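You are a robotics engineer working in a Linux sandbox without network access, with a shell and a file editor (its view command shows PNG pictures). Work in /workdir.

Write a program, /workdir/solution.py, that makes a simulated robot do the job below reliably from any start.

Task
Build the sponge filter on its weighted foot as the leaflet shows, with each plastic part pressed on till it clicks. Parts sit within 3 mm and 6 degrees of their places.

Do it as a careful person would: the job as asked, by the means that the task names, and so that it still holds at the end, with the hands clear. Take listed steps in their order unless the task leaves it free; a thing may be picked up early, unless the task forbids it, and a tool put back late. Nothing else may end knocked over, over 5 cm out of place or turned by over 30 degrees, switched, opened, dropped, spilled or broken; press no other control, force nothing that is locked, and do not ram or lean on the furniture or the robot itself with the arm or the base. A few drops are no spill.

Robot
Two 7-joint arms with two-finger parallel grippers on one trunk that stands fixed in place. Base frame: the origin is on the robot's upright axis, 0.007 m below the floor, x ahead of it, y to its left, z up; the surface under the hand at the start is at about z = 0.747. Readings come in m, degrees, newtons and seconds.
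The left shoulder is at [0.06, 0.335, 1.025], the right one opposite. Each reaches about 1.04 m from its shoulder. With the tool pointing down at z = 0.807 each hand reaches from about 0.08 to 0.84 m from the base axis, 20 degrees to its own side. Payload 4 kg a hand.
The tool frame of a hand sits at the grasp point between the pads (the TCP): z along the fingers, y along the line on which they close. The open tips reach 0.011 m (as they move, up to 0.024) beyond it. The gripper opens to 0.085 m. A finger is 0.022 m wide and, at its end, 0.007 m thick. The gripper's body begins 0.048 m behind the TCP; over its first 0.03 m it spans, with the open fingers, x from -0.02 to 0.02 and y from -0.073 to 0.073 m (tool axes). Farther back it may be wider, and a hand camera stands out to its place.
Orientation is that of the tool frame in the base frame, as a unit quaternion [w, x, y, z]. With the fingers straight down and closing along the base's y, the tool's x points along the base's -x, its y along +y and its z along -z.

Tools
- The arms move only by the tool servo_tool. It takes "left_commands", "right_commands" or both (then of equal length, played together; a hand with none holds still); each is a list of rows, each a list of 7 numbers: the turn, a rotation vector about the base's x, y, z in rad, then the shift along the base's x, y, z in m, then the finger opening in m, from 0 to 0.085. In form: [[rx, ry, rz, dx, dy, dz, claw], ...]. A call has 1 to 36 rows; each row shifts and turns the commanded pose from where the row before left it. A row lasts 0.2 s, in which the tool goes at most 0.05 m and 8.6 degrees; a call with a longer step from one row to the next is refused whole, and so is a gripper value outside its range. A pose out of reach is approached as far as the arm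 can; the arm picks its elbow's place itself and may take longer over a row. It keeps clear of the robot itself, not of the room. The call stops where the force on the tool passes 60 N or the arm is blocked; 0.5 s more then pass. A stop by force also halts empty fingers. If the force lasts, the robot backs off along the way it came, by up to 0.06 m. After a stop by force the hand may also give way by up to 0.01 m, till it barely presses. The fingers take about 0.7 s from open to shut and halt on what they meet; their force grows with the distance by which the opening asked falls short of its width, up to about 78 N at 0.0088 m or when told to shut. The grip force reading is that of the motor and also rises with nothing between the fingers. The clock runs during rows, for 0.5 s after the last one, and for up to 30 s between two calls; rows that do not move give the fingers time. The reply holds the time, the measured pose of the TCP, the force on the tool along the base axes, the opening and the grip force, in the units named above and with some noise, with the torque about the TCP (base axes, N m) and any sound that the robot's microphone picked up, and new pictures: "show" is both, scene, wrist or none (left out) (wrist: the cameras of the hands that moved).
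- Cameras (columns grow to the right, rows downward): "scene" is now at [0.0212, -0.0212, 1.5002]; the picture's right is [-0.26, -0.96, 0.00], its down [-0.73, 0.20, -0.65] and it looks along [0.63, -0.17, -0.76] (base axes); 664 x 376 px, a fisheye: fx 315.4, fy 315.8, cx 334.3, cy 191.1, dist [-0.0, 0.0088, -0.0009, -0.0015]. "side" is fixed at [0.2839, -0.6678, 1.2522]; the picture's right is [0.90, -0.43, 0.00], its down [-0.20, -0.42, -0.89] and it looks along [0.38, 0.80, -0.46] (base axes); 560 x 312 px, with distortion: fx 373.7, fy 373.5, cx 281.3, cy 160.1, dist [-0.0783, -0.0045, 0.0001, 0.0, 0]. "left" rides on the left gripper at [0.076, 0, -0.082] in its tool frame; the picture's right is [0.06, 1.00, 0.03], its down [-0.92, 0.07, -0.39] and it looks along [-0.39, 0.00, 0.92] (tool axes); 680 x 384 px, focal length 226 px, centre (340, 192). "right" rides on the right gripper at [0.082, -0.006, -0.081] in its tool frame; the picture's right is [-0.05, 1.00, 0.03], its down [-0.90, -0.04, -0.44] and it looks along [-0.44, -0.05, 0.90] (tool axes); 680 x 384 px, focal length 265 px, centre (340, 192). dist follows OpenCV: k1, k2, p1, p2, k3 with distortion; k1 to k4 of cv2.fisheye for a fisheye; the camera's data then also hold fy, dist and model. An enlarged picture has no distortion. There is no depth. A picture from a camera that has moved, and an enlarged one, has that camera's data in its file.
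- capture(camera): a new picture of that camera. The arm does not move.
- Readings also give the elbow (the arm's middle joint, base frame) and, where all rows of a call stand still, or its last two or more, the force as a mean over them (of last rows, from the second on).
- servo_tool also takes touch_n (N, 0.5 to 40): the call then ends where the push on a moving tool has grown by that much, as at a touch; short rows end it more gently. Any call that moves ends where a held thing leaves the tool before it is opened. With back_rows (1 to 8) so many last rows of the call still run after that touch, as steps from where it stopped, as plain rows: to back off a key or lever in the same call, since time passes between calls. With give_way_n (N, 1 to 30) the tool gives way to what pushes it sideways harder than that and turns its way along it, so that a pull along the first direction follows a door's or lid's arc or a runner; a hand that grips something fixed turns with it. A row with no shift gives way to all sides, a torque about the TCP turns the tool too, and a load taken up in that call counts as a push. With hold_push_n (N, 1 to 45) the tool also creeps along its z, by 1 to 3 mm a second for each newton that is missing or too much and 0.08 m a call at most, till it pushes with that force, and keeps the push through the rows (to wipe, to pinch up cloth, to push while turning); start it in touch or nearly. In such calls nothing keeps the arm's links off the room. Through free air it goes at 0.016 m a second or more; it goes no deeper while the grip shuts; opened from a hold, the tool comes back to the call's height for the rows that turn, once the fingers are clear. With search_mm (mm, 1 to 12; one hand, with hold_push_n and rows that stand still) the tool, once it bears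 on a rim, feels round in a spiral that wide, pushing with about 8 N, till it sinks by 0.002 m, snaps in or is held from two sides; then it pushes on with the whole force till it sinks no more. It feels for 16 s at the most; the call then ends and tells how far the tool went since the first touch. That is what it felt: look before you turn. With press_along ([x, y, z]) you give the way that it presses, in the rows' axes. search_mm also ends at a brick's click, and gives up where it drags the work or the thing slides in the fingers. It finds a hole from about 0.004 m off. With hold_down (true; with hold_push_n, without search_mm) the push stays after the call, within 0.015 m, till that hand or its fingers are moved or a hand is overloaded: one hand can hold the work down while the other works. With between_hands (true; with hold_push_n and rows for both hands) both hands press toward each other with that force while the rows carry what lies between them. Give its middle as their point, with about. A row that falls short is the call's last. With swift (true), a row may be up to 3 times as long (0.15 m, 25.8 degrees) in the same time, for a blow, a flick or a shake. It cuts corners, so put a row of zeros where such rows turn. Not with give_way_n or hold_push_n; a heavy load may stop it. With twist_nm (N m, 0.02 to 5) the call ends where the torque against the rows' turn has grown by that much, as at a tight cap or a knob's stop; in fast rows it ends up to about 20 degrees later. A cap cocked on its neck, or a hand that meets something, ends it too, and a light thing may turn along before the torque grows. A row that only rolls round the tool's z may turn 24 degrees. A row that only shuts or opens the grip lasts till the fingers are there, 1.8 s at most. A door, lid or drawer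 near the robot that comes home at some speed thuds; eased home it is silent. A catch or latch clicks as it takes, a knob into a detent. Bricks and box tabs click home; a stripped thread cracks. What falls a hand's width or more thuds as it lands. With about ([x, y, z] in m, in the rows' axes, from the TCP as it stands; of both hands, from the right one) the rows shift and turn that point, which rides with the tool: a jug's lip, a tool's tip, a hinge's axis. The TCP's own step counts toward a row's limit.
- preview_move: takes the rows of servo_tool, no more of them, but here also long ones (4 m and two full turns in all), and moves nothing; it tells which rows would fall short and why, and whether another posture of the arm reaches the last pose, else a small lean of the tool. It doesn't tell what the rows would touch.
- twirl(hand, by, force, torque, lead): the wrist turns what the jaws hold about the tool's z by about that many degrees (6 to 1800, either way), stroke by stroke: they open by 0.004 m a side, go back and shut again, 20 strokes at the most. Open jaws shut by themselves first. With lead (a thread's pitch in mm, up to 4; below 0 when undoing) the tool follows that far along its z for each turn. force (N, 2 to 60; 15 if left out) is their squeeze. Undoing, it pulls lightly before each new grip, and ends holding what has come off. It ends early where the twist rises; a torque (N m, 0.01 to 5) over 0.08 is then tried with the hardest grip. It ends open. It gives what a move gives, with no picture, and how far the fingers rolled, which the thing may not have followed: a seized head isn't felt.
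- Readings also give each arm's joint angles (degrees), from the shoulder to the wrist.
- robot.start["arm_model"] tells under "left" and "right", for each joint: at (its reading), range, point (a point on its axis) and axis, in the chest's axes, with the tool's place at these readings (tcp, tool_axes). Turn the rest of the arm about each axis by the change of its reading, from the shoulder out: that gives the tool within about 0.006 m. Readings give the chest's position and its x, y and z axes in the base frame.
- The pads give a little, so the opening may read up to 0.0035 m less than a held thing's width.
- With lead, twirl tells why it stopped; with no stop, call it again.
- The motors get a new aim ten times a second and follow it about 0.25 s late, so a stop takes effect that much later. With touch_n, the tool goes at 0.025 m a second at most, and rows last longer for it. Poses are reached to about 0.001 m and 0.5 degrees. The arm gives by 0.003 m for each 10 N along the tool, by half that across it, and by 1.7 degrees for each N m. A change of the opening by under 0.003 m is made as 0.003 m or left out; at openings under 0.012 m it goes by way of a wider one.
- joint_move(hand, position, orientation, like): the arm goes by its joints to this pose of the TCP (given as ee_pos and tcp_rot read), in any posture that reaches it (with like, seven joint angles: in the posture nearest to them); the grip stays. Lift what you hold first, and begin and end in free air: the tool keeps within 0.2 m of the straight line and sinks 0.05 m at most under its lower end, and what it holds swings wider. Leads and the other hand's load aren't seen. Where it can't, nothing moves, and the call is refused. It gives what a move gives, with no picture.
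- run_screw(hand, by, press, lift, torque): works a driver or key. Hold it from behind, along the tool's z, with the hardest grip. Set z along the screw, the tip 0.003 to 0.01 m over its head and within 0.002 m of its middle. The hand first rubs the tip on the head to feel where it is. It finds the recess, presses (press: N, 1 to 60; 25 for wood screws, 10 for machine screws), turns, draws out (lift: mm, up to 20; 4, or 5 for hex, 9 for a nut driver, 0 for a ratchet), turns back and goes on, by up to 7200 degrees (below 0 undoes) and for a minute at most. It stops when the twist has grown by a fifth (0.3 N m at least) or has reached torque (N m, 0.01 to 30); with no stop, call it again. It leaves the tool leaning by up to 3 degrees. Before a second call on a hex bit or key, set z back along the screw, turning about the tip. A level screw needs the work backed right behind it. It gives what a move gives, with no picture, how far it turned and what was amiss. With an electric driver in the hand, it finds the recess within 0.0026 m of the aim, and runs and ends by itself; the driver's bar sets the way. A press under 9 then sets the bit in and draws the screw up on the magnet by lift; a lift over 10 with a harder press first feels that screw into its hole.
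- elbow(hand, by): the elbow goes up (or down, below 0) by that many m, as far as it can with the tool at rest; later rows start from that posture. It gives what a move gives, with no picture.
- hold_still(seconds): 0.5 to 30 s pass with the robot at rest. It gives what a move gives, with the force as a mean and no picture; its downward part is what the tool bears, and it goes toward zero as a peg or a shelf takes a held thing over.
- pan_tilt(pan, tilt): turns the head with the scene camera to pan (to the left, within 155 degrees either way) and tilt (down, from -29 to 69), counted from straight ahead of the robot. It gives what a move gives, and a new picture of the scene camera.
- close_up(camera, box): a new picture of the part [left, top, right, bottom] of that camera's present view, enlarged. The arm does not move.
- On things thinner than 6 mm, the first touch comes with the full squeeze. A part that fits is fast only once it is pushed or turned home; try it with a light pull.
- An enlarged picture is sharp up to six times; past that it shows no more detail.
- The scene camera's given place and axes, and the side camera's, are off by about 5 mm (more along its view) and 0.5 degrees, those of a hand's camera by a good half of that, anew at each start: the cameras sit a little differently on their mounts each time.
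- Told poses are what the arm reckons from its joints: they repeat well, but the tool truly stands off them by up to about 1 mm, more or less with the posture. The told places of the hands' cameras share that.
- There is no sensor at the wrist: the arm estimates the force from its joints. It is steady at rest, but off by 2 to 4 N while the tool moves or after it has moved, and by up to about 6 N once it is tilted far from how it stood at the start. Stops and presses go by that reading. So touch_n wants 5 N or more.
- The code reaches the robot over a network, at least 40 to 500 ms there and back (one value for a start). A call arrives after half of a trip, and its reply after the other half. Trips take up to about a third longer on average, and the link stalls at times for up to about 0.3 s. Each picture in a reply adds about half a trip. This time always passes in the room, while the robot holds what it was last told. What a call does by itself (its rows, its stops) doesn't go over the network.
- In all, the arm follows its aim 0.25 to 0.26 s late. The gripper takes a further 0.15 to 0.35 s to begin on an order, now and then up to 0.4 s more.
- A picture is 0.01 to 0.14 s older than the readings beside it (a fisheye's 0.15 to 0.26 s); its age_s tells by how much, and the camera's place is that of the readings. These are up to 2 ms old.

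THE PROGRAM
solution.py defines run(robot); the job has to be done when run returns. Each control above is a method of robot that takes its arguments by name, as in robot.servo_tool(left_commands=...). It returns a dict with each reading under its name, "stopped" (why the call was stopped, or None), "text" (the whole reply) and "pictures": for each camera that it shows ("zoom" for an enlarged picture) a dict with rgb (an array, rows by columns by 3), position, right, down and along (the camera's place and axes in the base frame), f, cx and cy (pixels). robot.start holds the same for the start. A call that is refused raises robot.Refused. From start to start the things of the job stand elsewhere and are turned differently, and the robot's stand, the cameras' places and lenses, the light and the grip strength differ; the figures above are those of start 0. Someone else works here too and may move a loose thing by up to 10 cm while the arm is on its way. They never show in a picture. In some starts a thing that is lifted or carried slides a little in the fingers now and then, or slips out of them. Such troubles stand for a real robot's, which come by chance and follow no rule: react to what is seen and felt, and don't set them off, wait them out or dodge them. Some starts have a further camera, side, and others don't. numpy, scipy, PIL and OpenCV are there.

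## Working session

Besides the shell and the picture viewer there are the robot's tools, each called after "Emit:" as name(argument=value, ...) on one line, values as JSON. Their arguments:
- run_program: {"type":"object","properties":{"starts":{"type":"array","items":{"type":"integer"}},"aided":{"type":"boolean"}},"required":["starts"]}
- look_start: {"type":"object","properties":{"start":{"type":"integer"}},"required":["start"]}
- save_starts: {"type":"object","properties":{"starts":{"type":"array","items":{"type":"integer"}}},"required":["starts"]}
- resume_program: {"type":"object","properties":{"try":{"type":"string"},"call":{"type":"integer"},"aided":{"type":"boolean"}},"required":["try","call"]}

Start 0 reads:
time: 0.0
left_ee_pos: [0.5249, 0.1403, 1.0225]
left_tcp_rot: [0.0, 0.0, 1.0, 0.0]
left_contact_force: [-0.2, -0.1, -0.3]
left_wrist_torque: [0.05, -0.04, 0.0]
left_finger_gap: 0.0853
left_gripper_force: 0.1
left_joint angles: [2.0, 31.8, -35.3, 73.6, 18.0, 80.0, 143.8]
left_elbow: [0.2791, 0.329, 1.3842]
right_ee_pos: [0.5001, -0.2132, 1.0329]
right_tcp_rot: [0.001, 0.001, 1.0, 0.0]
right_contact_force: [0.0, 0.0, 0.0]
right_wrist_torque: [0.0, 0.0, 0.0]
right_finger_gap: 0.0853
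right_gripper_force: 0.1
right_joint angles: [-21.1, 32.7, -61.2, 81.7, 28.5, 82.1, 140.0]
right_elbow: [0.264, -0.4179, 1.3819]
chest position: [0.0001, -0.0001, 1.025]
chest axes: [[1.0, -0.0002, 0.0], [0.0002, 1.0, 0.0], [0.0, 0.0, 1.0]]
head pan, tilt: [-15.3, 49.2]
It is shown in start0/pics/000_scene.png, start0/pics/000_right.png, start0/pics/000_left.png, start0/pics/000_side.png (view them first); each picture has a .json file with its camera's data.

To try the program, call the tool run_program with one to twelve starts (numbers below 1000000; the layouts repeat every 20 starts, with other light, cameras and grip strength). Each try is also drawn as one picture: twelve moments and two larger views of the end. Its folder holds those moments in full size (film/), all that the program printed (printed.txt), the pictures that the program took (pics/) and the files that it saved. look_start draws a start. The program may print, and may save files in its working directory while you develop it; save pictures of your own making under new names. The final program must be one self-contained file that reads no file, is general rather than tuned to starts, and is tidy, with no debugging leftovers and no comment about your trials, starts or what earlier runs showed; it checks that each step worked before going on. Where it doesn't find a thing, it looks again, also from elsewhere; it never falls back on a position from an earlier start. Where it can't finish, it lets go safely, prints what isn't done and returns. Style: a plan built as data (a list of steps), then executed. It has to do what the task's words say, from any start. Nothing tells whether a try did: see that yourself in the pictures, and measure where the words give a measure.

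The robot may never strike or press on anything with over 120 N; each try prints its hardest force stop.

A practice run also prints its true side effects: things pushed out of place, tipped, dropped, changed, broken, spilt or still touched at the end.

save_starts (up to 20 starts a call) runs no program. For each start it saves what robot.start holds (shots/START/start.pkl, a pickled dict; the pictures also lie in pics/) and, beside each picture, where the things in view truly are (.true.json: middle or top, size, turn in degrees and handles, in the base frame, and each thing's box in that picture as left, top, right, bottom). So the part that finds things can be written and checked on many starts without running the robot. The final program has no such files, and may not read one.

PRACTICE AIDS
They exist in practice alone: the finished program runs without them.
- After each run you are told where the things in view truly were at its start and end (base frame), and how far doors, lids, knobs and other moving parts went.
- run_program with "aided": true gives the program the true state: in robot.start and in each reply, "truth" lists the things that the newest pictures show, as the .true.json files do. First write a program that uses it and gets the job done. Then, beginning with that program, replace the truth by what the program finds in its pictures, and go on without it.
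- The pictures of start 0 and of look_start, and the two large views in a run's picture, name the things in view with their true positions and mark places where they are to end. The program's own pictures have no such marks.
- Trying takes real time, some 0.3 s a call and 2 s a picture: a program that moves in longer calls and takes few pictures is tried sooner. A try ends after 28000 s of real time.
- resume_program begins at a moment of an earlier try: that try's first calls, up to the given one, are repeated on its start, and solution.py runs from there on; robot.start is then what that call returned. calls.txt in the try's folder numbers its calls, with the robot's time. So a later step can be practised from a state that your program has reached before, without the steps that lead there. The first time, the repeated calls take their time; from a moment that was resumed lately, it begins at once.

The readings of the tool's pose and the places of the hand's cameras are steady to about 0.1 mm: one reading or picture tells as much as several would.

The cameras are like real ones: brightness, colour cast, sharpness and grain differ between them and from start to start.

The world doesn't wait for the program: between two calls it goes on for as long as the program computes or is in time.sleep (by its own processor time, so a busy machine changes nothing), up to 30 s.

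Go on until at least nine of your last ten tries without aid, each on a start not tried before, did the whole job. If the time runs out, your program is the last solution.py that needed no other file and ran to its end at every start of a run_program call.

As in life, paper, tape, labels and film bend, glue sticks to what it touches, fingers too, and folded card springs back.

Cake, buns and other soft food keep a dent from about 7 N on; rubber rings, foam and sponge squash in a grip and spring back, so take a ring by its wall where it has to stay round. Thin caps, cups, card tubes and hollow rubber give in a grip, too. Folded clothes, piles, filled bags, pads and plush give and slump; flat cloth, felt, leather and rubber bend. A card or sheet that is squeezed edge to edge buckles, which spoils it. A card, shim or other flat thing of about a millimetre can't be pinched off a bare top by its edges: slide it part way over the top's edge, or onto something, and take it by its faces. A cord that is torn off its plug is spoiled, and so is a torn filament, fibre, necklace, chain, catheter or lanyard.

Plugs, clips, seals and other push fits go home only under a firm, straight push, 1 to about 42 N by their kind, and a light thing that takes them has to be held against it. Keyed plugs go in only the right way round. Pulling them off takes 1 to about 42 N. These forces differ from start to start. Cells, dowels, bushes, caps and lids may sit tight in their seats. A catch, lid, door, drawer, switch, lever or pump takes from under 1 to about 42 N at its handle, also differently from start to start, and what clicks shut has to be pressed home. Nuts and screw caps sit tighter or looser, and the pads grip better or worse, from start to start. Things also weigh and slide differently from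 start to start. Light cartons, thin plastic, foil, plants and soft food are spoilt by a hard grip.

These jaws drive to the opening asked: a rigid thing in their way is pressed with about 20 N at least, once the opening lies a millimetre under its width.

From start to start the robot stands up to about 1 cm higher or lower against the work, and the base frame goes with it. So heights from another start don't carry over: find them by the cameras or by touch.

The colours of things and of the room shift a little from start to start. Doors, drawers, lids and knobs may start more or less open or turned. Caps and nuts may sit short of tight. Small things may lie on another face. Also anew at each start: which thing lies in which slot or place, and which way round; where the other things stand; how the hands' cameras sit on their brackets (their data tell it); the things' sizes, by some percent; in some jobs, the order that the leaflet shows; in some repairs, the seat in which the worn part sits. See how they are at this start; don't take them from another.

```bash
cd /workdir && ls -laR . | head -60 && cat start0/pics/*.json
```

```text
.:
total 16
drwxr-xr-x  4 agent agent 4096 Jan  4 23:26 .
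drwxr-xr-x 22 root  root  4096 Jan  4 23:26 ..
drwxr-xr-x  2 agent agent 4096 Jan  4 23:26 pics
drwxr-xr-x  3 agent agent 4096 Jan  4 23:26 start0

./pics:
total 8
drwxr-xr-x 2 agent agent 4096 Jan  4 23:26 .
drwxr-xr-x 4 agent agent 4096 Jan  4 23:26 ..

./start0:
total 12
drwxr-xr-x 3 agent agent 4096 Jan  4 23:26 .
drwxr-xr-x 4 agent agent 4096 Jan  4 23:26 ..
drwxr-xr-x 2 agent agent 4096 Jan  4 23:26 pics

./start0/pics:
total 1224
drwxr-xr-x 2 agent agent   4096 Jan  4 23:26 .
drwxr-xr-x 3 agent agent   4096 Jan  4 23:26 ..
-rw-r--r-- 1 agent agent    198 Jan  1  1970 000_left.json
-rw-r--r-- 1 agent agent 279414 Jan  1  1970 000_left.png
-rw-r--r-- 1 agent agent    200 Jan  1  1970 000_right.json
-rw-r--r-- 1 agent agent 279165 Jan  1  1970 000_right.png
-rw-r--r-- 1 agent agent    275 Jan  1  1970 000_scene.json
-rw-r--r-- 1 agent agent 416244 Jan  1  1970 000_scene.png
-rw-r--r-- 1 agent agent    274 Jan  1  1970 000_side.json
-rw-r--r-- 1 agent agent 245490 Jan  1  1970 000_side.png
{"position": [0.4489, 0.1425, 1.1037], "right": [-0.0599, 0.9979, -0.0259], "down": [0.92, 0.0653, 0.3866], "along": [0.3875, -0.0006, -0.9219], "f": 225.5, "cx": 340.0, "cy": 192.0, "age_s": 0.037}{"position": [0.4179, -0.2196, 1.1132], "right": [0.0548, 0.9982, -0.0253], "down": [0.8964, -0.038, 0.4417], "along": [0.4399, -0.0468, -0.8968], "f": 264.6, "cx": 340.0, "cy": 192.0, "age_s": 0.017}{"position": [0.0212, -0.0212, 1.5002], "right": [-0.2644, -0.9644, 0.0], "down": [-0.7305, 0.2003, -0.6529], "along": [0.6296, -0.1726, -0.7575], "f": 315.4, "cx": 334.3, "cy": 191.1, "fy": 315.8, "dist": [-0.0, 0.0088, -0.0009, -0.0015], "model": "fisheye", "age_s": 0.206}{"position": [0.2839, -0.6678, 1.2522], "right": [0.903, -0.4297, 0.0], "down": [-0.1995, -0.4192, -0.8857], "along": [0.3806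, 0.7998, -0.4642], "f": 373.7, "cx": 281.3, "cy": 160.1, "fy": 373.5, "dist": [-0.0783, -0.0045, 0.0001, 0.0, 0], "model": "radial", "age_s": 0.031}
```

View /workdir/start0/pics/000_scene.png

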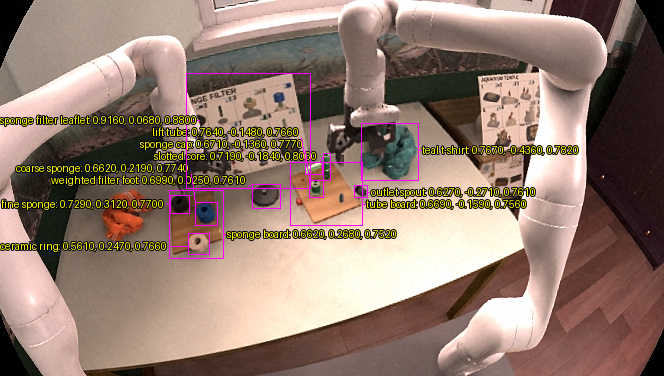

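View /workdir/start0/pics/000_right.png

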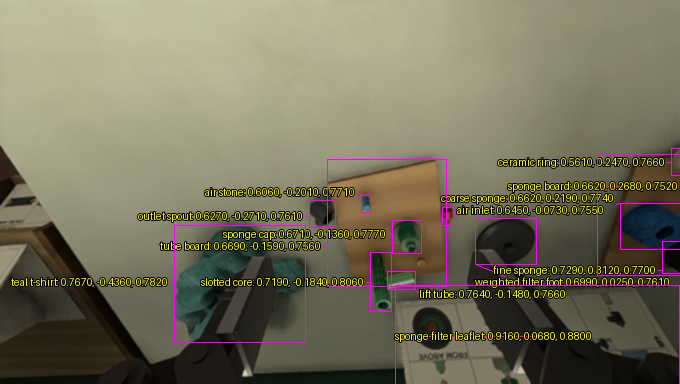

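View /workdir/start0/pics/000_left.png

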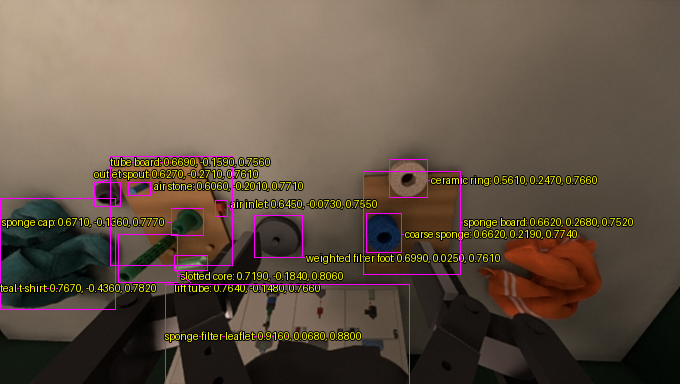

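View /workdir/start0/pics/000_side.png

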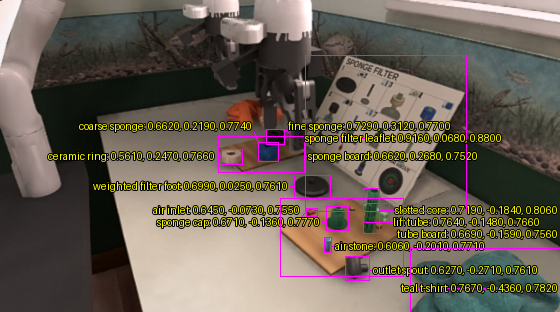

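Emit:
save_starts(starts=[0,1,2,3,4,5,6,7,8,9,10,11,12,13,14,15,16,17,18,19])

```text
shots/0: start.pkl, pics/000_scene.true.json, pics/000_right.true.json, pics/000_left.true.json, pics/000_side.true.json
shots/1: start.pkl, pics/000_scene.true.json, pics/000_right.true.json, pics/000_left.true.json, pics/000_side.true.json
shots/2: start.pkl, pics/000_scene.true.json, pics/000_right.true.json, pics/000_left.true.json, pics/000_side.true.json
shots/3: start.pkl, pics/000_scene.true.json, pics/000_right.true.json, pics/000_left.true.json, pics/000_side.true.json
shots/4: start.pkl, pics/000_scene.true.json, pics/000_right.true.json, pics/000_left.true.json, pics/000_side.true.json
shots/5: start.pkl, pics/000_scene.true.json, pics/000_right.true.json, pics/000_left.true.json, pics/000_side.true.json
shots/6: start.pkl, pics/000_scene.true.json, pics/000_right.true.json, pics/000_left.true.json, pics/000_side.true.json
shots/7: start.pkl, pics/000_scene.true.json, pics/000_right.true.json, pics/000_left.true.json, pics/000_side.true.json
shots/8: start.pkl, pics/000_scene.true.json, pics/000_right.true.json, pics/000_left.true.json, pics/000_side.true.json
shots/9: start.pkl, pics/000_scene.true.json, pics/000_right.true.json, pics/000_left.true.json, pics/000_side.true.json
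shots/10: start.pkl, pics/000_scene.true.json, pics/000_right.true.json, pics/000_left.true.json, pics/000_side.true.json
shots/11: start.pkl, pics/000_scene.true.json, pics/000_right.true.json, pics/000_left.true.json, pics/000_side.true.json
shots/12: start.pkl, pics/000_scene.true.json, pics/000_right.true.json, pics/000_left.true.json, pics/000_side.true.json
shots/13: start.pkl, pics/000_scene.true.json, pics/000_right.true.json, pics/000_left.true.json, pics/000_side.true.json
shots/14: start.pkl, pics/000_scene.true.json, pics/000_right.true.json, pics/000_left.true.json, pics/000_side.true.json
shots/15: start.pkl, pics/000_scene.true.json, pics/000_right.true.json, pics/000_left.true.json, pics/000_side.true.json
shots/16: start.pkl, pics/000_scene.true.json, pics/000_right.true.json, pics/000_left.true.json, pics/000_side.true.json
shots/17: start.pkl, pics/000_scene.true.json, pics/000_right.true.json, pics/000_left.true.json, pics/000_side.true.json
shots/18: start.pkl, pics/000_scene.true.json, pics/000_right.true.json, pics/000_left.true.json, pics/000_side.true.json
shots/19: start.pkl, pics/000_scene.true.json, pics/000_right.true.json, pics/000_left.true.json, pics/000_side.true.json
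```

```bash
cd /workdir && ls -R shots/0 && cat shots/0/pics/000_left.true.json; echo; cat shots/0/pics/000_scene.true.json; python3 -c "
import pickle
d=pickle.load(open('shots/0/start.pkl','rb'))
for k,v in d.items():
    if k=='pictures':
        for c,p in v.items(): print(c,{a:(b if a!='rgb' else b.shape) for a,b in p.items()})
    else: print(k,v)
"; nproc; free -g; python3 -V; pip list 2>/dev/null
```

```text
shots/0:
pics
start.pkl

shots/0/pics:
000_left.json
000_left.png
000_left.true.json
000_right.json
000_right.png
000_right.true.json
000_scene.json
000_scene.png
000_scene.true.json
000_side.json
000_side.png
000_side.true.json
{"time_s": 0.0, "things": [{"name": "weighted filter foot", "centre": [0.699, 0.025, 0.761], "size": [0.09, 0.09, 0.028], "yaw": 95.0, "tilt": 0, "foot_top_z": [0.747, 0.775], "box": [254, 215, 302, 257]}, {"name": "ceramic ring", "centre": [0.561, 0.247, 0.766], "size": [0.057, 0.057, 0.02], "yaw": -110.0, "tilt": 0, "foot_top_z": [0.756, 0.776], "box": [389, 159, 427, 197]}, {"name": "coarse sponge", "centre": [0.662, 0.219, 0.774], "size": [0.057, 0.057, 0.036], "yaw": -134.0, "tilt": 0, "foot_top_z": [0.756, 0.792], "box": [366, 213, 401, 252]}, {"name": "fine sponge", "centre": [0.729, 0.312, 0.77], "size": [0.057, 0.057, 0.028], "yaw": -41.0, "tilt": 0, "foot_top_z": [0.756, 0.784]}, {"name": "air stone", "centre": [0.606, -0.201, 0.771], "size": [0.012, 0.012, 0.03], "yaw": 71.0, "tilt": 0, "foot_top_z": [0.756, 0.786], "box": [128, 182, 150, 195]}, {"name": "slotted core", "centre": [0.719, -0.184, 0.806], "size": [0.022, 0.022, 0.1], "yaw": -46.0, "tilt": 0, "foot_top_z": [0.756, 0.856], "box": [118, 234, 177, 282]}, {"name": "sponge cap", "centre": [0.671, -0.136, 0.777], "size": [0.046, 0.046, 0.042], "yaw": -17.0, "tilt":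 0, "foot_top_z": [0.756, 0.798], "box": [171, 208, 203, 235]}, {"name": "lift tube", "centre": [0.764, -0.148, 0.766], "size": [0.02, 0.02, 0.056], "yaw": -17.0, "tilt": 90, "foot_top_z": [0.756, 0.776], "box": [174, 255, 207, 270]}, {"name": "outlet spout", "centre": [0.627, -0.271, 0.761], "size": [0.042, 0.027, 0.04], "yaw": -5.0, "tilt": 130, "foot_top_z": [0.732, 0.79], "box": [94, 182, 120, 206]}, {"name": "air inlet", "centre": [0.645, -0.073, 0.755], "size": [0.016, 0.016, 0.026], "yaw": -80.0, "tilt": 90, "foot_top_z": [0.746, 0.764], "box": [215, 200, 227, 216]}, {"name": "sponge board", "centre": [0.662, 0.268, 0.752], "size": [0.16, 0.21, 0.009], "yaw": -83.0, "tilt": 0, "foot_top_z": [0.747, 0.756], "box": [363, 171, 460, 274]}, {"name": "tube board", "centre": [0.669, -0.159, 0.756], "size": [0.16, 0.21, 0.017], "yaw": -80.0, "tilt": 0, "foot_top_z": [0.747, 0.764], "box": [110, 156, 232, 265]}, {"name": "teal t-shirt", "centre": [0.767, -0.436, 0.782], "corners": [[0.651, -0.411, 0.75], [0.822, -0.519, 0.806], [0.864, -0.434, 0.778], [0.745, -0.314, 0.752]], "top_z": 0.85, "own_corners": [[0.795, -0.495, 0.749], [0.745, -0.446, 0.748], [0.774, -0.33, 0.749], [0.806, -0.41, 0.748]], "lies_open": 0.17, "neck": [0.788, -0.419, 0.824], "box": [0, 198, 115, 309]}, {"name": "sponge filter leaflet", "centre": [0.916, 0.068, 0.88], "size": [0.42, 0.193, 0.265], "yaw": -86.0, "tilt": 0, "foot_top_z": [0.747, 1.013], "box": [165, 284, 409, 384]}]}
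{"time_s": 0.0, "things": [{"name": "weighted filter foot", "centre": [0.699, 0.025, 0.761], "size": [0.09, 0.09, 0.028], "yaw": 95.0, "tilt": 0, "foot_top_z": [0.747, 0.775], "box": [252, 184, 280, 208]}, {"name": "ceramic ring", "centre": [0.561, 0.247, 0.766], "size": [0.057, 0.057, 0.02], "yaw": -110.0, "tilt": 0, "foot_top_z": [0.756, 0.776], "box": [188, 233, 209, 254]}, {"name": "coarse sponge", "centre": [0.662, 0.219, 0.774], "size": [0.057, 0.057, 0.036], "yaw": -134.0, "tilt": 0, "foot_top_z": [0.756, 0.792], "box": [195, 202, 217, 225]}, {"name": "fine sponge", "centre": [0.729, 0.312, 0.77], "size": [0.057, 0.057, 0.028], "yaw": -41.0, "tilt": 0, "foot_top_z": [0.756, 0.784], "box": [170, 195, 189, 213]}, {"name": "air stone", "centre": [0.606, -0.201, 0.771], "size": [0.012, 0.012, 0.03], "yaw": 71.0, "tilt": 0, "foot_top_z": [0.756, 0.786]}, {"name": "slotted core", "centre": [0.719, -0.184, 0.806], "size": [0.022, 0.022, 0.1], "yaw": -46.0, "tilt": 0, "foot_top_z": [0.756, 0.856], "box": [323, 153, 330, 180]}, {"name": "sponge cap", "centre": [0.671, -0.136, 0.777], "size": [0.046, 0.046, 0.042], "yaw": -17.0, "tilt": 0, "foot_top_z": [0.756, 0.798], "box": [309, 180, 323, 197]}, {"name": "lift tube", "centre": [0.764, -0.148, 0.766], "size": [0.02, 0.02, 0.056], "yaw": -17.0, "tilt": 90, "foot_top_z": [0.756, 0.776], "box": [305, 162, 322, 174]}, {"name": "outlet spout", "centre": [0.627, -0.271, 0.761], "size": [0.042, 0.027, 0.04], "yaw": -5.0, "tilt": 130, "foot_top_z": [0.732, 0.79], "box": [354, 185, 367, 197]}, {"name": "air inlet", "centre": [0.645, -0.073, 0.755], "size": [0.016, 0.016, 0.026], "yaw": -80.0, "tilt": 90, "foot_top_z": [0.746, 0.764]}, {"name": "sponge board", "centre": [0.662, 0.268, 0.752], "size": [0.16, 0.21, 0.009], "yaw": -83.0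, "tilt": 0, "foot_top_z": [0.747, 0.756], "box": [169, 190, 223, 258]}, {"name": "tube board", "centre": [0.669, -0.159, 0.756], "size": [0.16, 0.21, 0.017], "yaw": -80.0, "tilt": 0, "foot_top_z": [0.747, 0.764], "box": [290, 162, 362, 225]}, {"name": "teal t-shirt", "centre": [0.767, -0.436, 0.782], "corners": [[0.651, -0.411, 0.75], [0.822, -0.519, 0.806], [0.864, -0.434, 0.778], [0.745, -0.314, 0.752]], "top_z": 0.85, "own_corners": [[0.795, -0.495, 0.749], [0.745, -0.446, 0.748], [0.774, -0.33, 0.749], [0.806, -0.41, 0.748]], "lies_open": 0.17, "neck": [0.788, -0.419, 0.824], "box": [361, 123, 418, 180]}, {"name": "sponge filter leaflet", "centre": [0.916, 0.068, 0.88], "size": [0.42, 0.193, 0.265], "yaw": -86.0, "tilt": 0, "foot_top_z": [0.747, 1.013], "box": [186, 73, 310, 188]}]}stopped None
text time: 0.0
left_ee_pos: [0.5249, 0.1403, 1.0225]
left_tcp_rot: [0.0, 0.0, 1.0, 0.0]
left_contact_force: [-0.2, -0.1, -0.3]
left_wrist_torque: [0.05, -0.04, 0.0]
left_finger_gap: 0.0853
left_gripper_force: 0.1
left_joint angles: [2.0, 31.8, -35.3, 73.6, 18.0, 80.0, 143.8]
left_elbow: [0.2791, 0.329, 1.3842]
right_ee_pos: [0.5001, -0.2132, 1.0329]
right_tcp_rot: [0.001, 0.001, 1.0, 0.0]
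right_contact_force: [0.0, 0.0, 0.0]
right_wrist_torque: [0.0, 0.0, 0.0]
right_finger_gap: 0.0853
right_gripper_force: 0.1
right_joint angles: [-21.1, 32.7, -61.2, 81.7, 28.5, 82.1, 140.0]
right_elbow: [0.264, -0.4179, 1.3819]
chest position: [0.0001, -0.0001, 1.025]
chest axes: [[1.0, -0.0002, 0.0], [0.0002, 1.0, 0.0], [0.0, 0.0, 1.0]]
head pan, tilt: [-15.3, 49.2]
time 0.0
left_ee_pos [0.5249, 0.1403, 1.0225]
left_tcp_rot [0.0, 0.0, 1.0, 0.0]
left_contact_force [-0.2, -0.1, -0.3]
left_wrist_torque [0.05, -0.04, 0.0]
left_finger_gap 0.0853
left_gripper_force 0.1
left_joint angles [2.0, 31.8, -35.3, 73.6, 18.0, 80.0, 143.8]
left_elbow [0.2791, 0.329, 1.3842]
right_ee_pos [0.5001, -0.2132, 1.0329]
right_tcp_rot [0.001, 0.001, 1.0, 0.0]
right_contact_force [0.0, 0.0, 0.0]
right_wrist_torque [0.0, 0.0, 0.0]
right_finger_gap 0.0853
right_gripper_force 0.1
right_joint angles [-21.1, 32.7, -61.2, 81.7, 28.5, 82.1, 140.0]
right_elbow [0.264, -0.4179, 1.3819]
chest position [0.0001, -0.0001, 1.025]
chest axes [[1.0, -0.0002, 0.0], [0.0002, 1.0, 0.0], [0.0, 0.0, 1.0]]
head pan, tilt [-15.3, 49.2]
scene {'position': array([ 0.0212, -0.0212,  1.5002]), 'right': array([-0.2644, -0.9644,  0.    ]), 'down': array([-0.7305,  0.2003, -0.6529]), 'along': array([ 0.6296, -0.1726, -0.7575]), 'f': 315.4, 'cx': 334.3, 'cy': 191.1, 'fy': 315.8, 'dist': array([-0.    ,  0.0088, -0.0009, -0.0015]), 'model': 'fisheye', 'age_s': 0.206, 'rgb': (376, 664, 3)}
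right {'position': array([ 0.4179, -0.2196,  1.1132]), 'right': array([ 0.0548,  0.9982, -0.0253]), 'down': array([ 0.8964, -0.038 ,  0.4417]), 'along': array([ 0.4399, -0.0468, -0.8968]), 'f': 264.6, 'cx': 340.0, 'cy': 192.0, 'age_s': 0.017, 'rgb': (384, 680, 3)}
left {'position': array([0.4489, 0.1425, 1.1037]), 'right': array([-0.0599,  0.9979, -0.0259]), 'down': array([0.92  , 0.0653, 0.3866]), 'along': array([ 3.875e-01, -6.000e-04, -9.219e-01]), 'f': 225.5, 'cx': 340.0, 'cy': 192.0, 'age_s': 0.037, 'rgb': (384, 680, 3)}
side {'position': array([ 0.2839, -0.6678,  1.2522]), 'right': array([ 0.903 , -0.4297,  0.    ]), 'down': array([-0.1995, -0.4192, -0.8857]), 'along': array([ 0.3806,  0.7998, -0.4642]), 'f': 373.7, 'cx': 281.3, 'cy': 160.1, 'fy': 373.5, 'dist': array([-0.0783, -0.0045,  0.0001,  0.    ,  0.    ]), 'model': 'radial', 'age_s': 0.031, 'rgb': (312, 560, 3)}
arm_model {'left': {'at': [2.0, 31.78, -35.3, 73.65, 18.0, 80.02, 143.76], 'range': [[-175.0, 175.0], [-126.0, 126.0], [-175.0, 175.0], [2.0, 145.0], [-175.0, 175.0], [-117.0, 117.0], [-175.0, 175.0]], 'point': [[0.06, 0.33, -0.1284], [0.0602, 0.3354, 0.0], [0.1711, 0.3379, 0.1788], [0.2786, 0.3289, 0.3596], [0.4408, 0.2024, 0.3255], [0.5248, 0.1406, 0.3071], [0.5247, 0.1404, 0.1397]], 'axis': [[0.0, 0.0, -1.0], [0.0348, 0.9994, 0.0], [0.5263, -0.0183, 0.8501], [0.5193, 0.7986, -0.3043], [0.7942, -0.5825, -0.1731], [0.5914, 0.8064, 0.0], [0.0001, -0.0001, -1.0]], 'slides': [False, False, False, False, False, False, False], 'tcp': [0.5247, 0.1404, -0.0024], 'tool_axes': [[-1.0, 0.0002, -0.0001], [0.0002, 1.0, -0.0001], [0.0001, -0.0001, -1.0]]}, 'right': {'at': [-21.09, 32.68, -61.16, 81.66, 28.54, 82.12, 140.0], 'range': [[-175.0, 175.0], [-126.0, 126.0], [-175.0, 175.0], [2.0, 145.0], [-175.0, 175.0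], [-117.0, 117.0], [-175.0, 175.0]], 'point': [[0.06, -0.33, -0.1284], [0.0581, -0.335, 0.0], [0.1617, -0.3818, 0.1771], [0.2644, -0.4181, 0.3572], [0.4195, -0.281, 0.3319], [0.4999, -0.2135, 0.3176], [0.5, -0.2133, 0.1501]], 'axis': [[0.0, 0.0, 1.0], [0.3598, 0.933, 0.0], [-0.5037, 0.1943, -0.8417], [-0.5144, 0.7154, 0.4729], [-0.7597, -0.6359, 0.1356], [-0.6419, 0.7668, -0.0005], [-0.0015, -0.0006, 1.0]], 'slides': [False, False, False, False, False, False, False], 'tcp': [0.5002, -0.2132, 0.0081], 'tool_axes': [[-1.0, 0.0011, -0.0015], [0.0011, 1.0, 0.0007], [0.0015, 0.0006, -1.0]]}}
2
               total        used        free      shared  buff/cache   available
Mem:               3           0           3           0           0           3
Swap:              0           0           0
Python 3.13.15
```

```bash
cd /workdir && python3 -c "
import cv2, scipy, numpy, PIL
print(cv2.__version__, scipy.__version__, numpy.__version__, PIL.__version__)
"; python3 -c "import matplotlib" ; python3 -c "import sklearn"; python3 -c "import torch"; which gcc g++ cc
mkdir -p dev && cat > dev/truth.py <<'E'
import json,glob,pickle
def truth(s):
    T={}
    for f in sorted(glob.glob(f'/workdir/shots/{s}/pics/*.true.json')):
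        for t in json.load(open(f))['things']:
            T.setdefault(t['name'],t)
    return T
def start(s): return pickle.load(open(f'/workdir/shots/{s}/start.pkl','rb'))
if __name__=='__main__':
  for s in range(20):
    d=start(s)
    print('==',s,list(d['pictures']),d['left_ee_pos'],d['right_ee_pos'],d['head pan, tilt'],[ (c,p['rgb'].shape[:2],p['f'],p.get('model')) for c,p in d['pictures'].items()])
    for n,t in truth(s).items():
        print('  ',n.ljust(24),t.get('centre'),t.get('size'),t.get('yaw'),t.get('tilt'),t.get('foot_top_z'))
E
python3 dev/truth.py > dev/truth.txt; head -150 dev/truth.txt
```

```text
4.12.0 1.16.1 2.3.5 12.3.0
== 0 ['scene', 'right', 'left', 'side'] [0.5249, 0.1403, 1.0225] [0.5001, -0.2132, 1.0329] [-15.3, 49.2] [('scene', (376, 664), 315.4, 'fisheye'), ('right', (384, 680), 264.6, None), ('left', (384, 680), 225.5, None), ('side', (312, 560), 373.7, 'radial')]
   weighted filter foot     [0.699, 0.025, 0.761] [0.09, 0.09, 0.028] 95.0 0 [0.747, 0.775]
   ceramic ring             [0.561, 0.247, 0.766] [0.057, 0.057, 0.02] -110.0 0 [0.756, 0.776]
   coarse sponge            [0.662, 0.219, 0.774] [0.057, 0.057, 0.036] -134.0 0 [0.756, 0.792]
   fine sponge              [0.729, 0.312, 0.77] [0.057, 0.057, 0.028] -41.0 0 [0.756, 0.784]
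   air stone                [0.606, -0.201, 0.771] [0.012, 0.012, 0.03] 71.0 0 [0.756, 0.786]
   slotted core             [0.719, -0.184, 0.806] [0.022, 0.022, 0.1] -46.0 0 [0.756, 0.856]
   sponge cap               [0.671, -0.136, 0.777] [0.046, 0.046, 0.042] -17.0 0 [0.756, 0.798]
   lift tube                [0.764, -0.148, 0.766] [0.02, 0.02, 0.056] -17.0 90 [0.756, 0.776]
   outlet spout             [0.627, -0.271, 0.761] [0.042, 0.027, 0.04] -5.0 130 [0.732, 0.79]
   air inlet                [0.645, -0.073, 0.755] [0.016, 0.016, 0.026] -80.0 90 [0.746, 0.764]
   sponge board             [0.662, 0.268, 0.752] [0.16, 0.21, 0.009] -83.0 0 [0.747, 0.756]
   tube board               [0.669, -0.159, 0.756] [0.16, 0.21, 0.017] -80.0 0 [0.747, 0.764]
   teal t-shirt             [0.767, -0.436, 0.782] None None None None
   sponge filter leaflet    [0.916, 0.068, 0.88] [0.42, 0.193, 0.265] -86.0 0 [0.747, 1.013]
== 1 ['scene', 'right', 'left', 'side'] [0.4921, 0.2302, 1.0308] [0.5304, -0.2673, 0.9951] [2.3, 57.2] [('scene', (376, 664), 292.1, 'fisheye'), ('right', (384, 680), 252.9, None), ('left', (384, 680), 236.8, None), ('side', (312, 560), 409.7, 'radial')]
   weighted filter foot     [0.638, 0.108, 0.746] [0.09, 0.09, 0.028] 178.0 0 [0.732, 0.76]
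   ceramic ring             [0.517, 0.356, 0.751] [0.057, 0.057, 0.02] -98.0 0 [0.741, 0.761]
   coarse sponge            [0.648, 0.21, 0.756] [0.057, 0.057, 0.036] 79.0 13 [0.731, 0.78]
   fine sponge              [0.693, 0.372, 0.755] [0.057, 0.057, 0.028] 58.0 0 [0.741, 0.769]
   air stone                [0.603, -0.132, 0.756] [0.012, 0.012, 0.03] -100.0 0 [0.741, 0.771]
   slotted core             [0.682, -0.173, 0.791] [0.022, 0.022, 0.1] -91.0 0 [0.741, 0.841]
   sponge cap               [0.526, -0.071, 0.762] [0.046, 0.046, 0.042] 108.0 0 [0.741, 0.783]
   lift tube                [0.591, -0.204, 0.75] [0.02, 0.02, 0.056] 22.0 90 [0.738, 0.763]
   outlet spout             [0.641, -0.199, 0.753] [0.042, 0.027, 0.04] -15.0 90 [0.735, 0.77]
   air inlet                [0.72, -0.051, 0.749] [0.016, 0.016, 0.026] 46.0 90 [0.739, 0.758]
   tube board               [0.629, -0.126, 0.74] [0.16, 0.21, 0.017] -88.0 0 [0.732, 0.749]
   sponge board             [0.592, 0.315, 0.736] [0.16, 0.21, 0.009] -99.0 0 [0.732, 0.741]
   teal t-shirt             [0.709, -0.414, 0.767] None None None None
== 2 ['scene', 'right', 'left', 'side'] [0.494, 0.2266, 0.9789] [0.5249, -0.1437, 1.0135] [17.1, 57.2] [('scene', (376, 664), 291.9, 'fisheye'), ('right', (384, 680), 275.0, None), ('left', (384, 680), 227.0, None), ('side', (312, 560), 393.7, 'radial')]
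   weighted filter foot     [0.682, 0.106, 0.748] [0.09, 0.09, 0.028] -105.0 0 [0.734, 0.762]
   ceramic ring             [0.718, 0.389, 0.753] [0.057, 0.057, 0.02] -169.0 0 [0.743, 0.763]
   coarse sponge            [0.587, 0.288, 0.761] [0.057, 0.057, 0.036] -103.0 0 [0.743, 0.779]
   fine sponge              [0.735, 0.295, 0.757] [0.057, 0.057, 0.028] 86.0 0 [0.743, 0.771]
   air stone                [0.574, -0.112, 0.758] [0.012, 0.012, 0.03] -45.0 0 [0.743, 0.773]
   slotted core             [0.729, -0.07, 0.793] [0.022, 0.022, 0.1] 116.0 0 [0.743, 0.843]
   sponge cap               [0.673, -0.118, 0.764] [0.046, 0.046, 0.042] -39.0 0 [0.743, 0.785]
   lift tube                [0.77, 0.011, 0.752] [0.02, 0.02, 0.056] -89.0 90 [0.74, 0.765]
   outlet spout             [0.601, 0.021, 0.755] [0.042, 0.027, 0.04] -90.0 90 [0.737, 0.772]
   air inlet                [0.6, -0.069, 0.751] [0.016, 0.016, 0.026] -157.0 90 [0.741, 0.76]
   sponge board             [0.638, 0.361, 0.738] [0.16, 0.21, 0.009] -96.0 0 [0.734, 0.743]
   tube board               [0.672, -0.047, 0.742] [0.16, 0.21, 0.017] -93.0 0 [0.734, 0.751]
   teal t-shirt             [0.767, -0.358, 0.769] None None None None
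== 3 ['scene', 'right', 'left', 'side'] [0.4325, 0.1551, 1.0538] [0.4382, -0.1383, 1.0443] [-1.5, 53.1] [('scene', (376, 664), 301.4, 'fisheye'), ('right', (384, 680), 251.6, None), ('left', (384, 680), 240.5, None), ('side', (312, 560), 386.9, 'radial')]
   weighted filter foot     [0.64, 0.048, 0.755] [0.09, 0.09, 0.028] -63.0 0 [0.741, 0.769]
   ceramic ring             [0.602, 0.332, 0.76] [0.057, 0.057, 0.02] 56.0 0 [0.75, 0.77]
   coarse sponge            [0.798, 0.229, 0.768] [0.057, 0.057, 0.036] -42.0 0 [0.75, 0.786]
   fine sponge              [0.668, 0.274, 0.764] [0.057, 0.057, 0.028] 89.0 0 [0.75, 0.778]
   air stone                [0.621, -0.06, 0.765] [0.012, 0.012, 0.03] -26.0 0 [0.75, 0.78]
   slotted core             [0.715, -0.168, 0.8] [0.022, 0.022, 0.1] -81.0 0 [0.75, 0.85]
   sponge cap               [0.674, -0.086, 0.771] [0.046, 0.046, 0.042] -67.0 0 [0.75, 0.792]
   lift tube                [0.585, -0.234, 0.751] [0.02, 0.02, 0.056] 111.0 90 [0.741, 0.761]
   outlet spout             [0.592, -0.111, 0.762] [0.042, 0.027, 0.04] 139.0 90 [0.745, 0.779]
   air inlet                [0.776, -0.088, 0.749] [0.016, 0.016, 0.026] -115.0 90 [0.741, 0.757]
   tube board               [0.638, -0.133, 0.75] [0.16, 0.21, 0.017] -97.0 0 [0.741, 0.758]
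   sponge board             [0.696, 0.277, 0.746] [0.16, 0.21, 0.009] -85.0 0 [0.741, 0.75]
== 4 ['scene', 'right', 'left', 'side'] [0.5427, -0.0217, 1.079] [0.4727, -0.4675, 1.0353] [-3.1, 47.1] [('scene', (376, 664), 300.3, 'fisheye'), ('right', (384, 680), 280.6, None), ('left', (384, 680), 246.4, None), ('side', (312, 560), 401.6, 'radial')]
   weighted filter foot     [0.735, -0.23, 0.756] [0.09, 0.09, 0.028] -132.0 0 [0.742, 0.77]
   ceramic ring             [0.725, -0.108, 0.757] [0.057, 0.057, 0.02] -152.0 12 [0.739, 0.775]
   coarse sponge            [0.878, 0.041, 0.769] [0.057, 0.057, 0.036] 111.0 0 [0.751, 0.787]
   fine sponge              [0.679, 0.05, 0.763] [0.057, 0.057, 0.028] -145.0 17 [0.738, 0.788]
   air stone                [0.557, -0.513, 0.766] [0.012, 0.012, 0.03] 72.0 0 [0.751, 0.781]
   slotted core             [0.71, -0.509, 0.801] [0.022, 0.022, 0.1] 107.0 0 [0.751, 0.851]
   sponge cap               [0.709, -0.422, 0.772] [0.046, 0.046, 0.042] 98.0 0 [0.751, 0.793]
   lift tube                [0.611, -0.416, 0.761] [0.02, 0.02, 0.056] -58.0 90 [0.751, 0.771]
   outlet spout             [0.667, -0.537, 0.763] [0.042, 0.027, 0.04] -177.0 90 [0.745, 0.78]
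   air inlet                [0.636, -0.348, 0.75] [0.016, 0.016, 0.026] -11.0 90 [0.742, 0.758]
   tube board               [0.672, -0.466, 0.75] [0.16, 0.21, 0.017] -103.0 0 [0.742, 0.759]
   sponge board             [0.788, -0.014, 0.746] [0.16, 0.21, 0.009] -93.0 0 [0.742, 0.751]
   teal t-shirt             [0.673, -0.742, 0.777] None None None None
== 5 ['scene', 'right', 'left', 'side'] [0.5319, 0.1119, 1.0263] [0.4986, -0.38, 0.9976] [-18.4, 46.0] [('scene', (376, 664), 290.6, 'fisheye'), ('right', (384, 680), 243.9, None), ('left', (384, 680), 283.7, None), ('side', (312, 560), 397.7, 'radial')]
   weighted filter foot     [0.676, -0.086, 0.747] [0.09, 0.09, 0.028] 21.0 0 [0.733, 0.761]
   ceramic ring             [0.628, 0.18, 0.752] [0.057, 0.057, 0.02] 38.0 0 [0.742, 0.762]
   coarse sponge            [0.857, 0.219, 0.76] [0.057, 0.057, 0.036] -74.0 0 [0.742, 0.778]
   fine sponge              [0.724, 0.161, 0.756] [0.057, 0.057, 0.028] 2.0 0 [0.742, 0.77]
   air stone                [0.736, -0.353, 0.748] [0.012, 0.012, 0.03] -155.0 0 [0.733, 0.763]
   slotted core             [0.744, -0.265, 0.792] [0.022, 0.022, 0.1] 29.0 0 [0.742, 0.842]
   sponge cap               [0.606, -0.311, 0.763] [0.046, 0.046, 0.042] 54.0 0 [0.742, 0.784]
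   lift tube                [0.753, -0.179, 0.752] [0.02, 0.02, 0.056] -171.0 90 [0.742, 0.762]
   outlet spout             [0.676, -0.266, 0.754] [0.042, 0.027, 0.04] 120.0 90 [0.736, 0.771]
   air inlet                [0.577, -0.151, 0.741] [0.016, 0.016, 0.026] -109.0 90 [0.733, 0.749]
   tube board               [0.659, -0.247, 0.741] [0.16, 0.21, 0.017] -85.0 0 [0.733, 0.75]
   teal t-shirt             [0.687, -0.538, 0.768] None None None None
   sponge board             [0.75, 0.194, 0.737] [0.16, 0.21, 0.009] -116.0 0 [0.733, 0.742]
== 6 ['scene', 'right', 'left', 'side'] [0.5094, 0.4827, 0.9897] [0.4565, -0.5984, 1.033] [-10.2, 56.1] [('scene', (376, 664), 272.8, 'fisheye'), ('right', (384, 680), 246.6, None), ('left', (384, 680), 268.8, None), ('side', (312, 560), 397.7, 'radial')]
   weighted filter foot     [0.724, -0.208, 0.758] [0.09, 0.09, 0.028] -114.0 0 [0.744, 0.772]
   ceramic ring             [0.748, 0.049, 0.763] [0.057, 0.057, 0.02] 49.0 0 [0.753, 0.773]
   coarse sponge            [0.818, -0.08, 0.771] [0.057, 0.057, 0.036] -135.0 0 [0.753, 0.789]
   fine sponge              [0.661, -0.044, 0.767] [0.057, 0.057, 0.028] 58.0 0 [0.753, 0.781]
   air stone                [0.556, -0.462, 0.768] [0.012, 0.012, 0.03] 84.0 0 [0.753, 0.783]
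   slotted core             [0.672, -0.489, 0.803] [0.022, 0.022, 0.1] -78.0 0 [0.753, 0.853]
   sponge cap               [0.588, -0.385, 0.774] [0.046, 0.046, 0.042] 100.0 0 [0.753, 0.795]
   lift tube                [0.715, -0.353, 0.754] [0.02, 0.02, 0.056] 33.0 90 [0.742, 0.767]
   outlet spout             [0.707, -0.559, 0.756] [0.042, 0.027, 0.04] -144.0 90 [0.739, 0.774]
   air inlet                [0.615, -0.469, 0.761] [0.016, 0.016, 0.026] -155.0 90 [0.753, 0.769]
   teal t-shirt             [0.668, -0.729, 0.779] None None None None
   tube board               [0.604, -0.429, 0.753] [0.16, 0.21, 0.017] -117.0 0 [0.744, 0.761]
== 7 ['scene', 'right', 'left', 'side'] [0.4845, 0.2472, 1.065] [0.4403, -0.1341, 1.0464] [-13.0, 52.0] [('scene', (376, 664), 308.0, 'fisheye'), ('right', (384, 680), 277.2, None), ('left', (384, 680), 229.1, None), ('side', (312, 560), 401.6, 'radial')]
   weighted filter foot     [0.701, 0.167, 0.757] [0.09, 0.09, 0.028] -73.0 0 [0.743, 0.771]
   ceramic ring             [0.532, 0.343, 0.762] [0.057, 0.057, 0.02] -147.0 0 [0.752, 0.772]
   coarse sponge            [0.642, 0.369, 0.77] [0.057, 0.057, 0.036] 116.0 0 [0.752, 0.788]
   fine sponge              [0.709, 0.424, 0.766] [0.057, 0.057, 0.028] 85.0 0 [0.752, 0.78]
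   air stone                [0.663, 0.043, 0.758] [0.012, 0.012, 0.03] 51.0 0 [0.743, 0.773]
   slotted core             [0.754, -0.102, 0.802] [0.022, 0.022, 0.1] 97.0 0 [0.752, 0.852]
   sponge cap               [0.587, -0.002, 0.773] [0.046, 0.046, 0.042] -98.0 0 [0.752, 0.794]
   lift tube                [0.869, -0.06, 0.753] [0.02, 0.02, 0.056] 140.0 90 [0.74, 0.767]
   outlet spout             [0.692, -0.153, 0.761] [0.042, 0.027, 0.04] -129.0 90 [0.739, 0.784]
   air inlet                [0.675, -0.094, 0.76] [0.016, 0.016, 0.026] -158.0 90 [0.751, 0.769]
   sponge board             [0.623, 0.388, 0.748] [0.16, 0.21, 0.009] -94.0 0 [0.743, 0.752]
   tube board               [0.674, -0.069, 0.752] [0.16, 0.21, 0.017] -95.0 0 [0.743, 0.76]
== 8 ['scene', 'right', 'left', 'side'] [0.4943, 0.226, 1.0007] [0.4298, -0.1646, 1.0676] [-11.4, 53.7] [('scene', (376, 664), 317.5, 'fisheye'), ('right', (384, 680), 282.1, None), ('left', (384, 680), 257.4, None), ('side', (312, 560), 413.8, 'radial')]
   weighted filter foot     [0.67, 0.053, 0.753] [0.09, 0.09, 0.028] -139.0 0 [0.739, 0.767]
   ceramic ring             [0.716, 0.224, 0.755] [0.057, 0.057, 0.02] 56.0 13 [0.737, 0.773]
   coarse sponge            [0.771, 0.339, 0.766] [0.057, 0.057, 0.036] 177.0 0 [0.748, 0.784]
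   fine sponge              [0.607, 0.361, 0.762] [0.057, 0.057, 0.028] 67.0 0 [0.748, 0.776]
   air stone                [0.71, -0.198, 0.763] [0.012, 0.012, 0.03] -108.0 0 [0.748, 0.778]
   slotted core             [0.823, -0.151, 0.798] [0.022, 0.022, 0.1] -42.0 0 [0.748, 0.848]
   sponge cap               [0.633, -0.053, 0.76] [0.046, 0.046, 0.042] 87.0 0 [0.739, 0.781]
   lift tube                [0.741, -0.079, 0.758] [0.02, 0.02, 0.056] -54.0 90 [0.748, 0.768]
   outlet spout             [0.791, -0.214, 0.757] [0.042, 0.027, 0.04] -33.0 91 [0.734, 0.781]
   air inlet                [0.69, -0.168, 0.756] [0.016, 0.016, 0.026] -45.0 90 [0.748, 0.764]
   sponge board             [0.68, 0.32, 0.744] [0.16, 0.21, 0.009] -91.0 0 [0.739, 0.748]
== 9 ['scene', 'right', 'left', 'side'] [0.5026, 0.2076, 1.0056] [0.5195, -0.1597, 1.0335] [25.0, 53.1] [('scene', (376, 664), 283.7, 'fisheye'), ('right', (384, 680), 235.1, None), ('left', (384, 680), 240.9, None), ('side', (312, 560), 382.2, 'radial')]
   weighted filter foot     [0.612, 0.08, 0.756] [0.09, 0.09, 0.028] 140.0 0 [0.742, 0.77]
   ceramic ring             [0.759, 0.331, 0.761] [0.057, 0.057, 0.02] 63.0 0 [0.751, 0.771]
   coarse sponge            [0.724, 0.252, 0.769] [0.057, 0.057, 0.036] 119.0 0 [0.751, 0.787]
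   fine sponge              [0.64, 0.359, 0.765] [0.057, 0.057, 0.028] 30.0 0 [0.751, 0.779]
   air stone                [0.715, -0.14, 0.766] [0.012, 0.012, 0.03] 26.0 0 [0.751, 0.781]
   slotted core             [0.684, -0.184, 0.801] [0.022, 0.022, 0.1] 162.0 0 [0.751, 0.851]
   sponge cap               [0.677, -0.056, 0.772] [0.046, 0.046, 0.042] 115.0 0 [0.751, 0.793]
   lift tube                [0.756, -0.115, 0.752] [0.02, 0.02, 0.056] 120.0 90 [0.742, 0.762]
   outlet spout             [0.541, -0.138, 0.763] [0.042, 0.027, 0.04] -11.0 90 [0.746, 0.78]
   air inlet                [0.538, -0.23, 0.759] [0.016, 0.016, 0.026] -78.0 90 [0.751, 0.767]
   tube board               [0.624, -0.143, 0.75] [0.16, 0.21, 0.017] -78.0 0 [0.742, 0.759]
   sponge board             [0.652, 0.305, 0.746] [0.16, 0.21, 0.009] -121.0 0 [0.742, 0.751]
   teal t-shirt             [0.725, -0.418, 0.777] None None None None
== 10 ['scene', 'right', 'left', 'side'] [0.5423, 0.0347, 1.0908] [0.5129, -0.3813, 0.9998] [-4.2, 67.5] [('scene', (376, 664), 308.4, 'fisheye'), ('right', (384, 680), 241.4, None), ('left', (384, 680), 283.3, None), ('side', (312, 560), 360.1, 'radial')]
   weighted filter foot     [0.694, -0.051, 0.757] [0.09, 0.09, 0.028] 26.0 0 [0.743, 0.771]
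   ceramic ring             [0.699, 0.08, 0.762] [0.057, 0.057, 0.02] 15.0 0 [0.752, 0.772]
   coarse sponge            [0.754, 0.188, 0.761] [0.057, 0.057, 0.036] -7.0 0 [0.743, 0.779]
   fine sponge              [0.537, 0.137, 0.766] [0.057, 0.057, 0.028] 97.0 0 [0.752, 0.78]
   air stone                [0.683, -0.384, 0.767] [0.012, 0.012, 0.03] 91.0 0 [0.752, 0.782]
   slotted core             [0.648, -0.354, 0.802] [0.022, 0.022, 0.1] 167.0 0 [0.752, 0.852]
   sponge cap               [0.598, -0.308, 0.773] [0.046, 0.046, 0.042] 47.0 0 [0.752, 0.794]
   lift tube                [0.717, -0.211, 0.753] [0.02, 0.02, 0.056] 143.0 90 [0.743, 0.763]
   outlet spout             [0.491, -0.338, 0.763] [0.042, 0.027, 0.04] 167.0 90 [0.744, 0.782]
   air inlet                [0.529, -0.313, 0.76] [0.016, 0.016, 0.026] 64.0 90 [0.752, 0.768]
   tube board               [0.606, -0.307, 0.751] [0.16, 0.21, 0.017] -112.0 0 [0.743, 0.76]
   teal t-shirt             [0.684, -0.578, 0.778] None None None None
   sponge board             [0.616, 0.162, 0.747] [0.16, 0.21, 0.009] -95.0 0 [0.743, 0.752]Traceback (most recent call last):
  File "<string>", line 1, in <module>
    import matplotlib
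ModuleNotFoundError: No module named 'matplotlib'
Traceback (most recent call last):
  File "<string>", line 1, in <module>
    import sklearn
ModuleNotFoundError: No module named 'sklearn'
Traceback (most recent call last):
  File "<string>", line 1, in <module>
    import torch
ModuleNotFoundError: No module named 'torch'
which: no gcc in (/usr/local/sbin:/usr/local/bin:/usr/sbin:/usr/bin:/sbin:/bin)
which: no g++ in (/usr/local/sbin:/usr/local/bin:/usr/sbin:/usr/bin:/sbin:/bin)
which: no cc in (/usr/local/sbin:/usr/local/bin:/usr/sbin:/usr/bin:/sbin:/bin)
```

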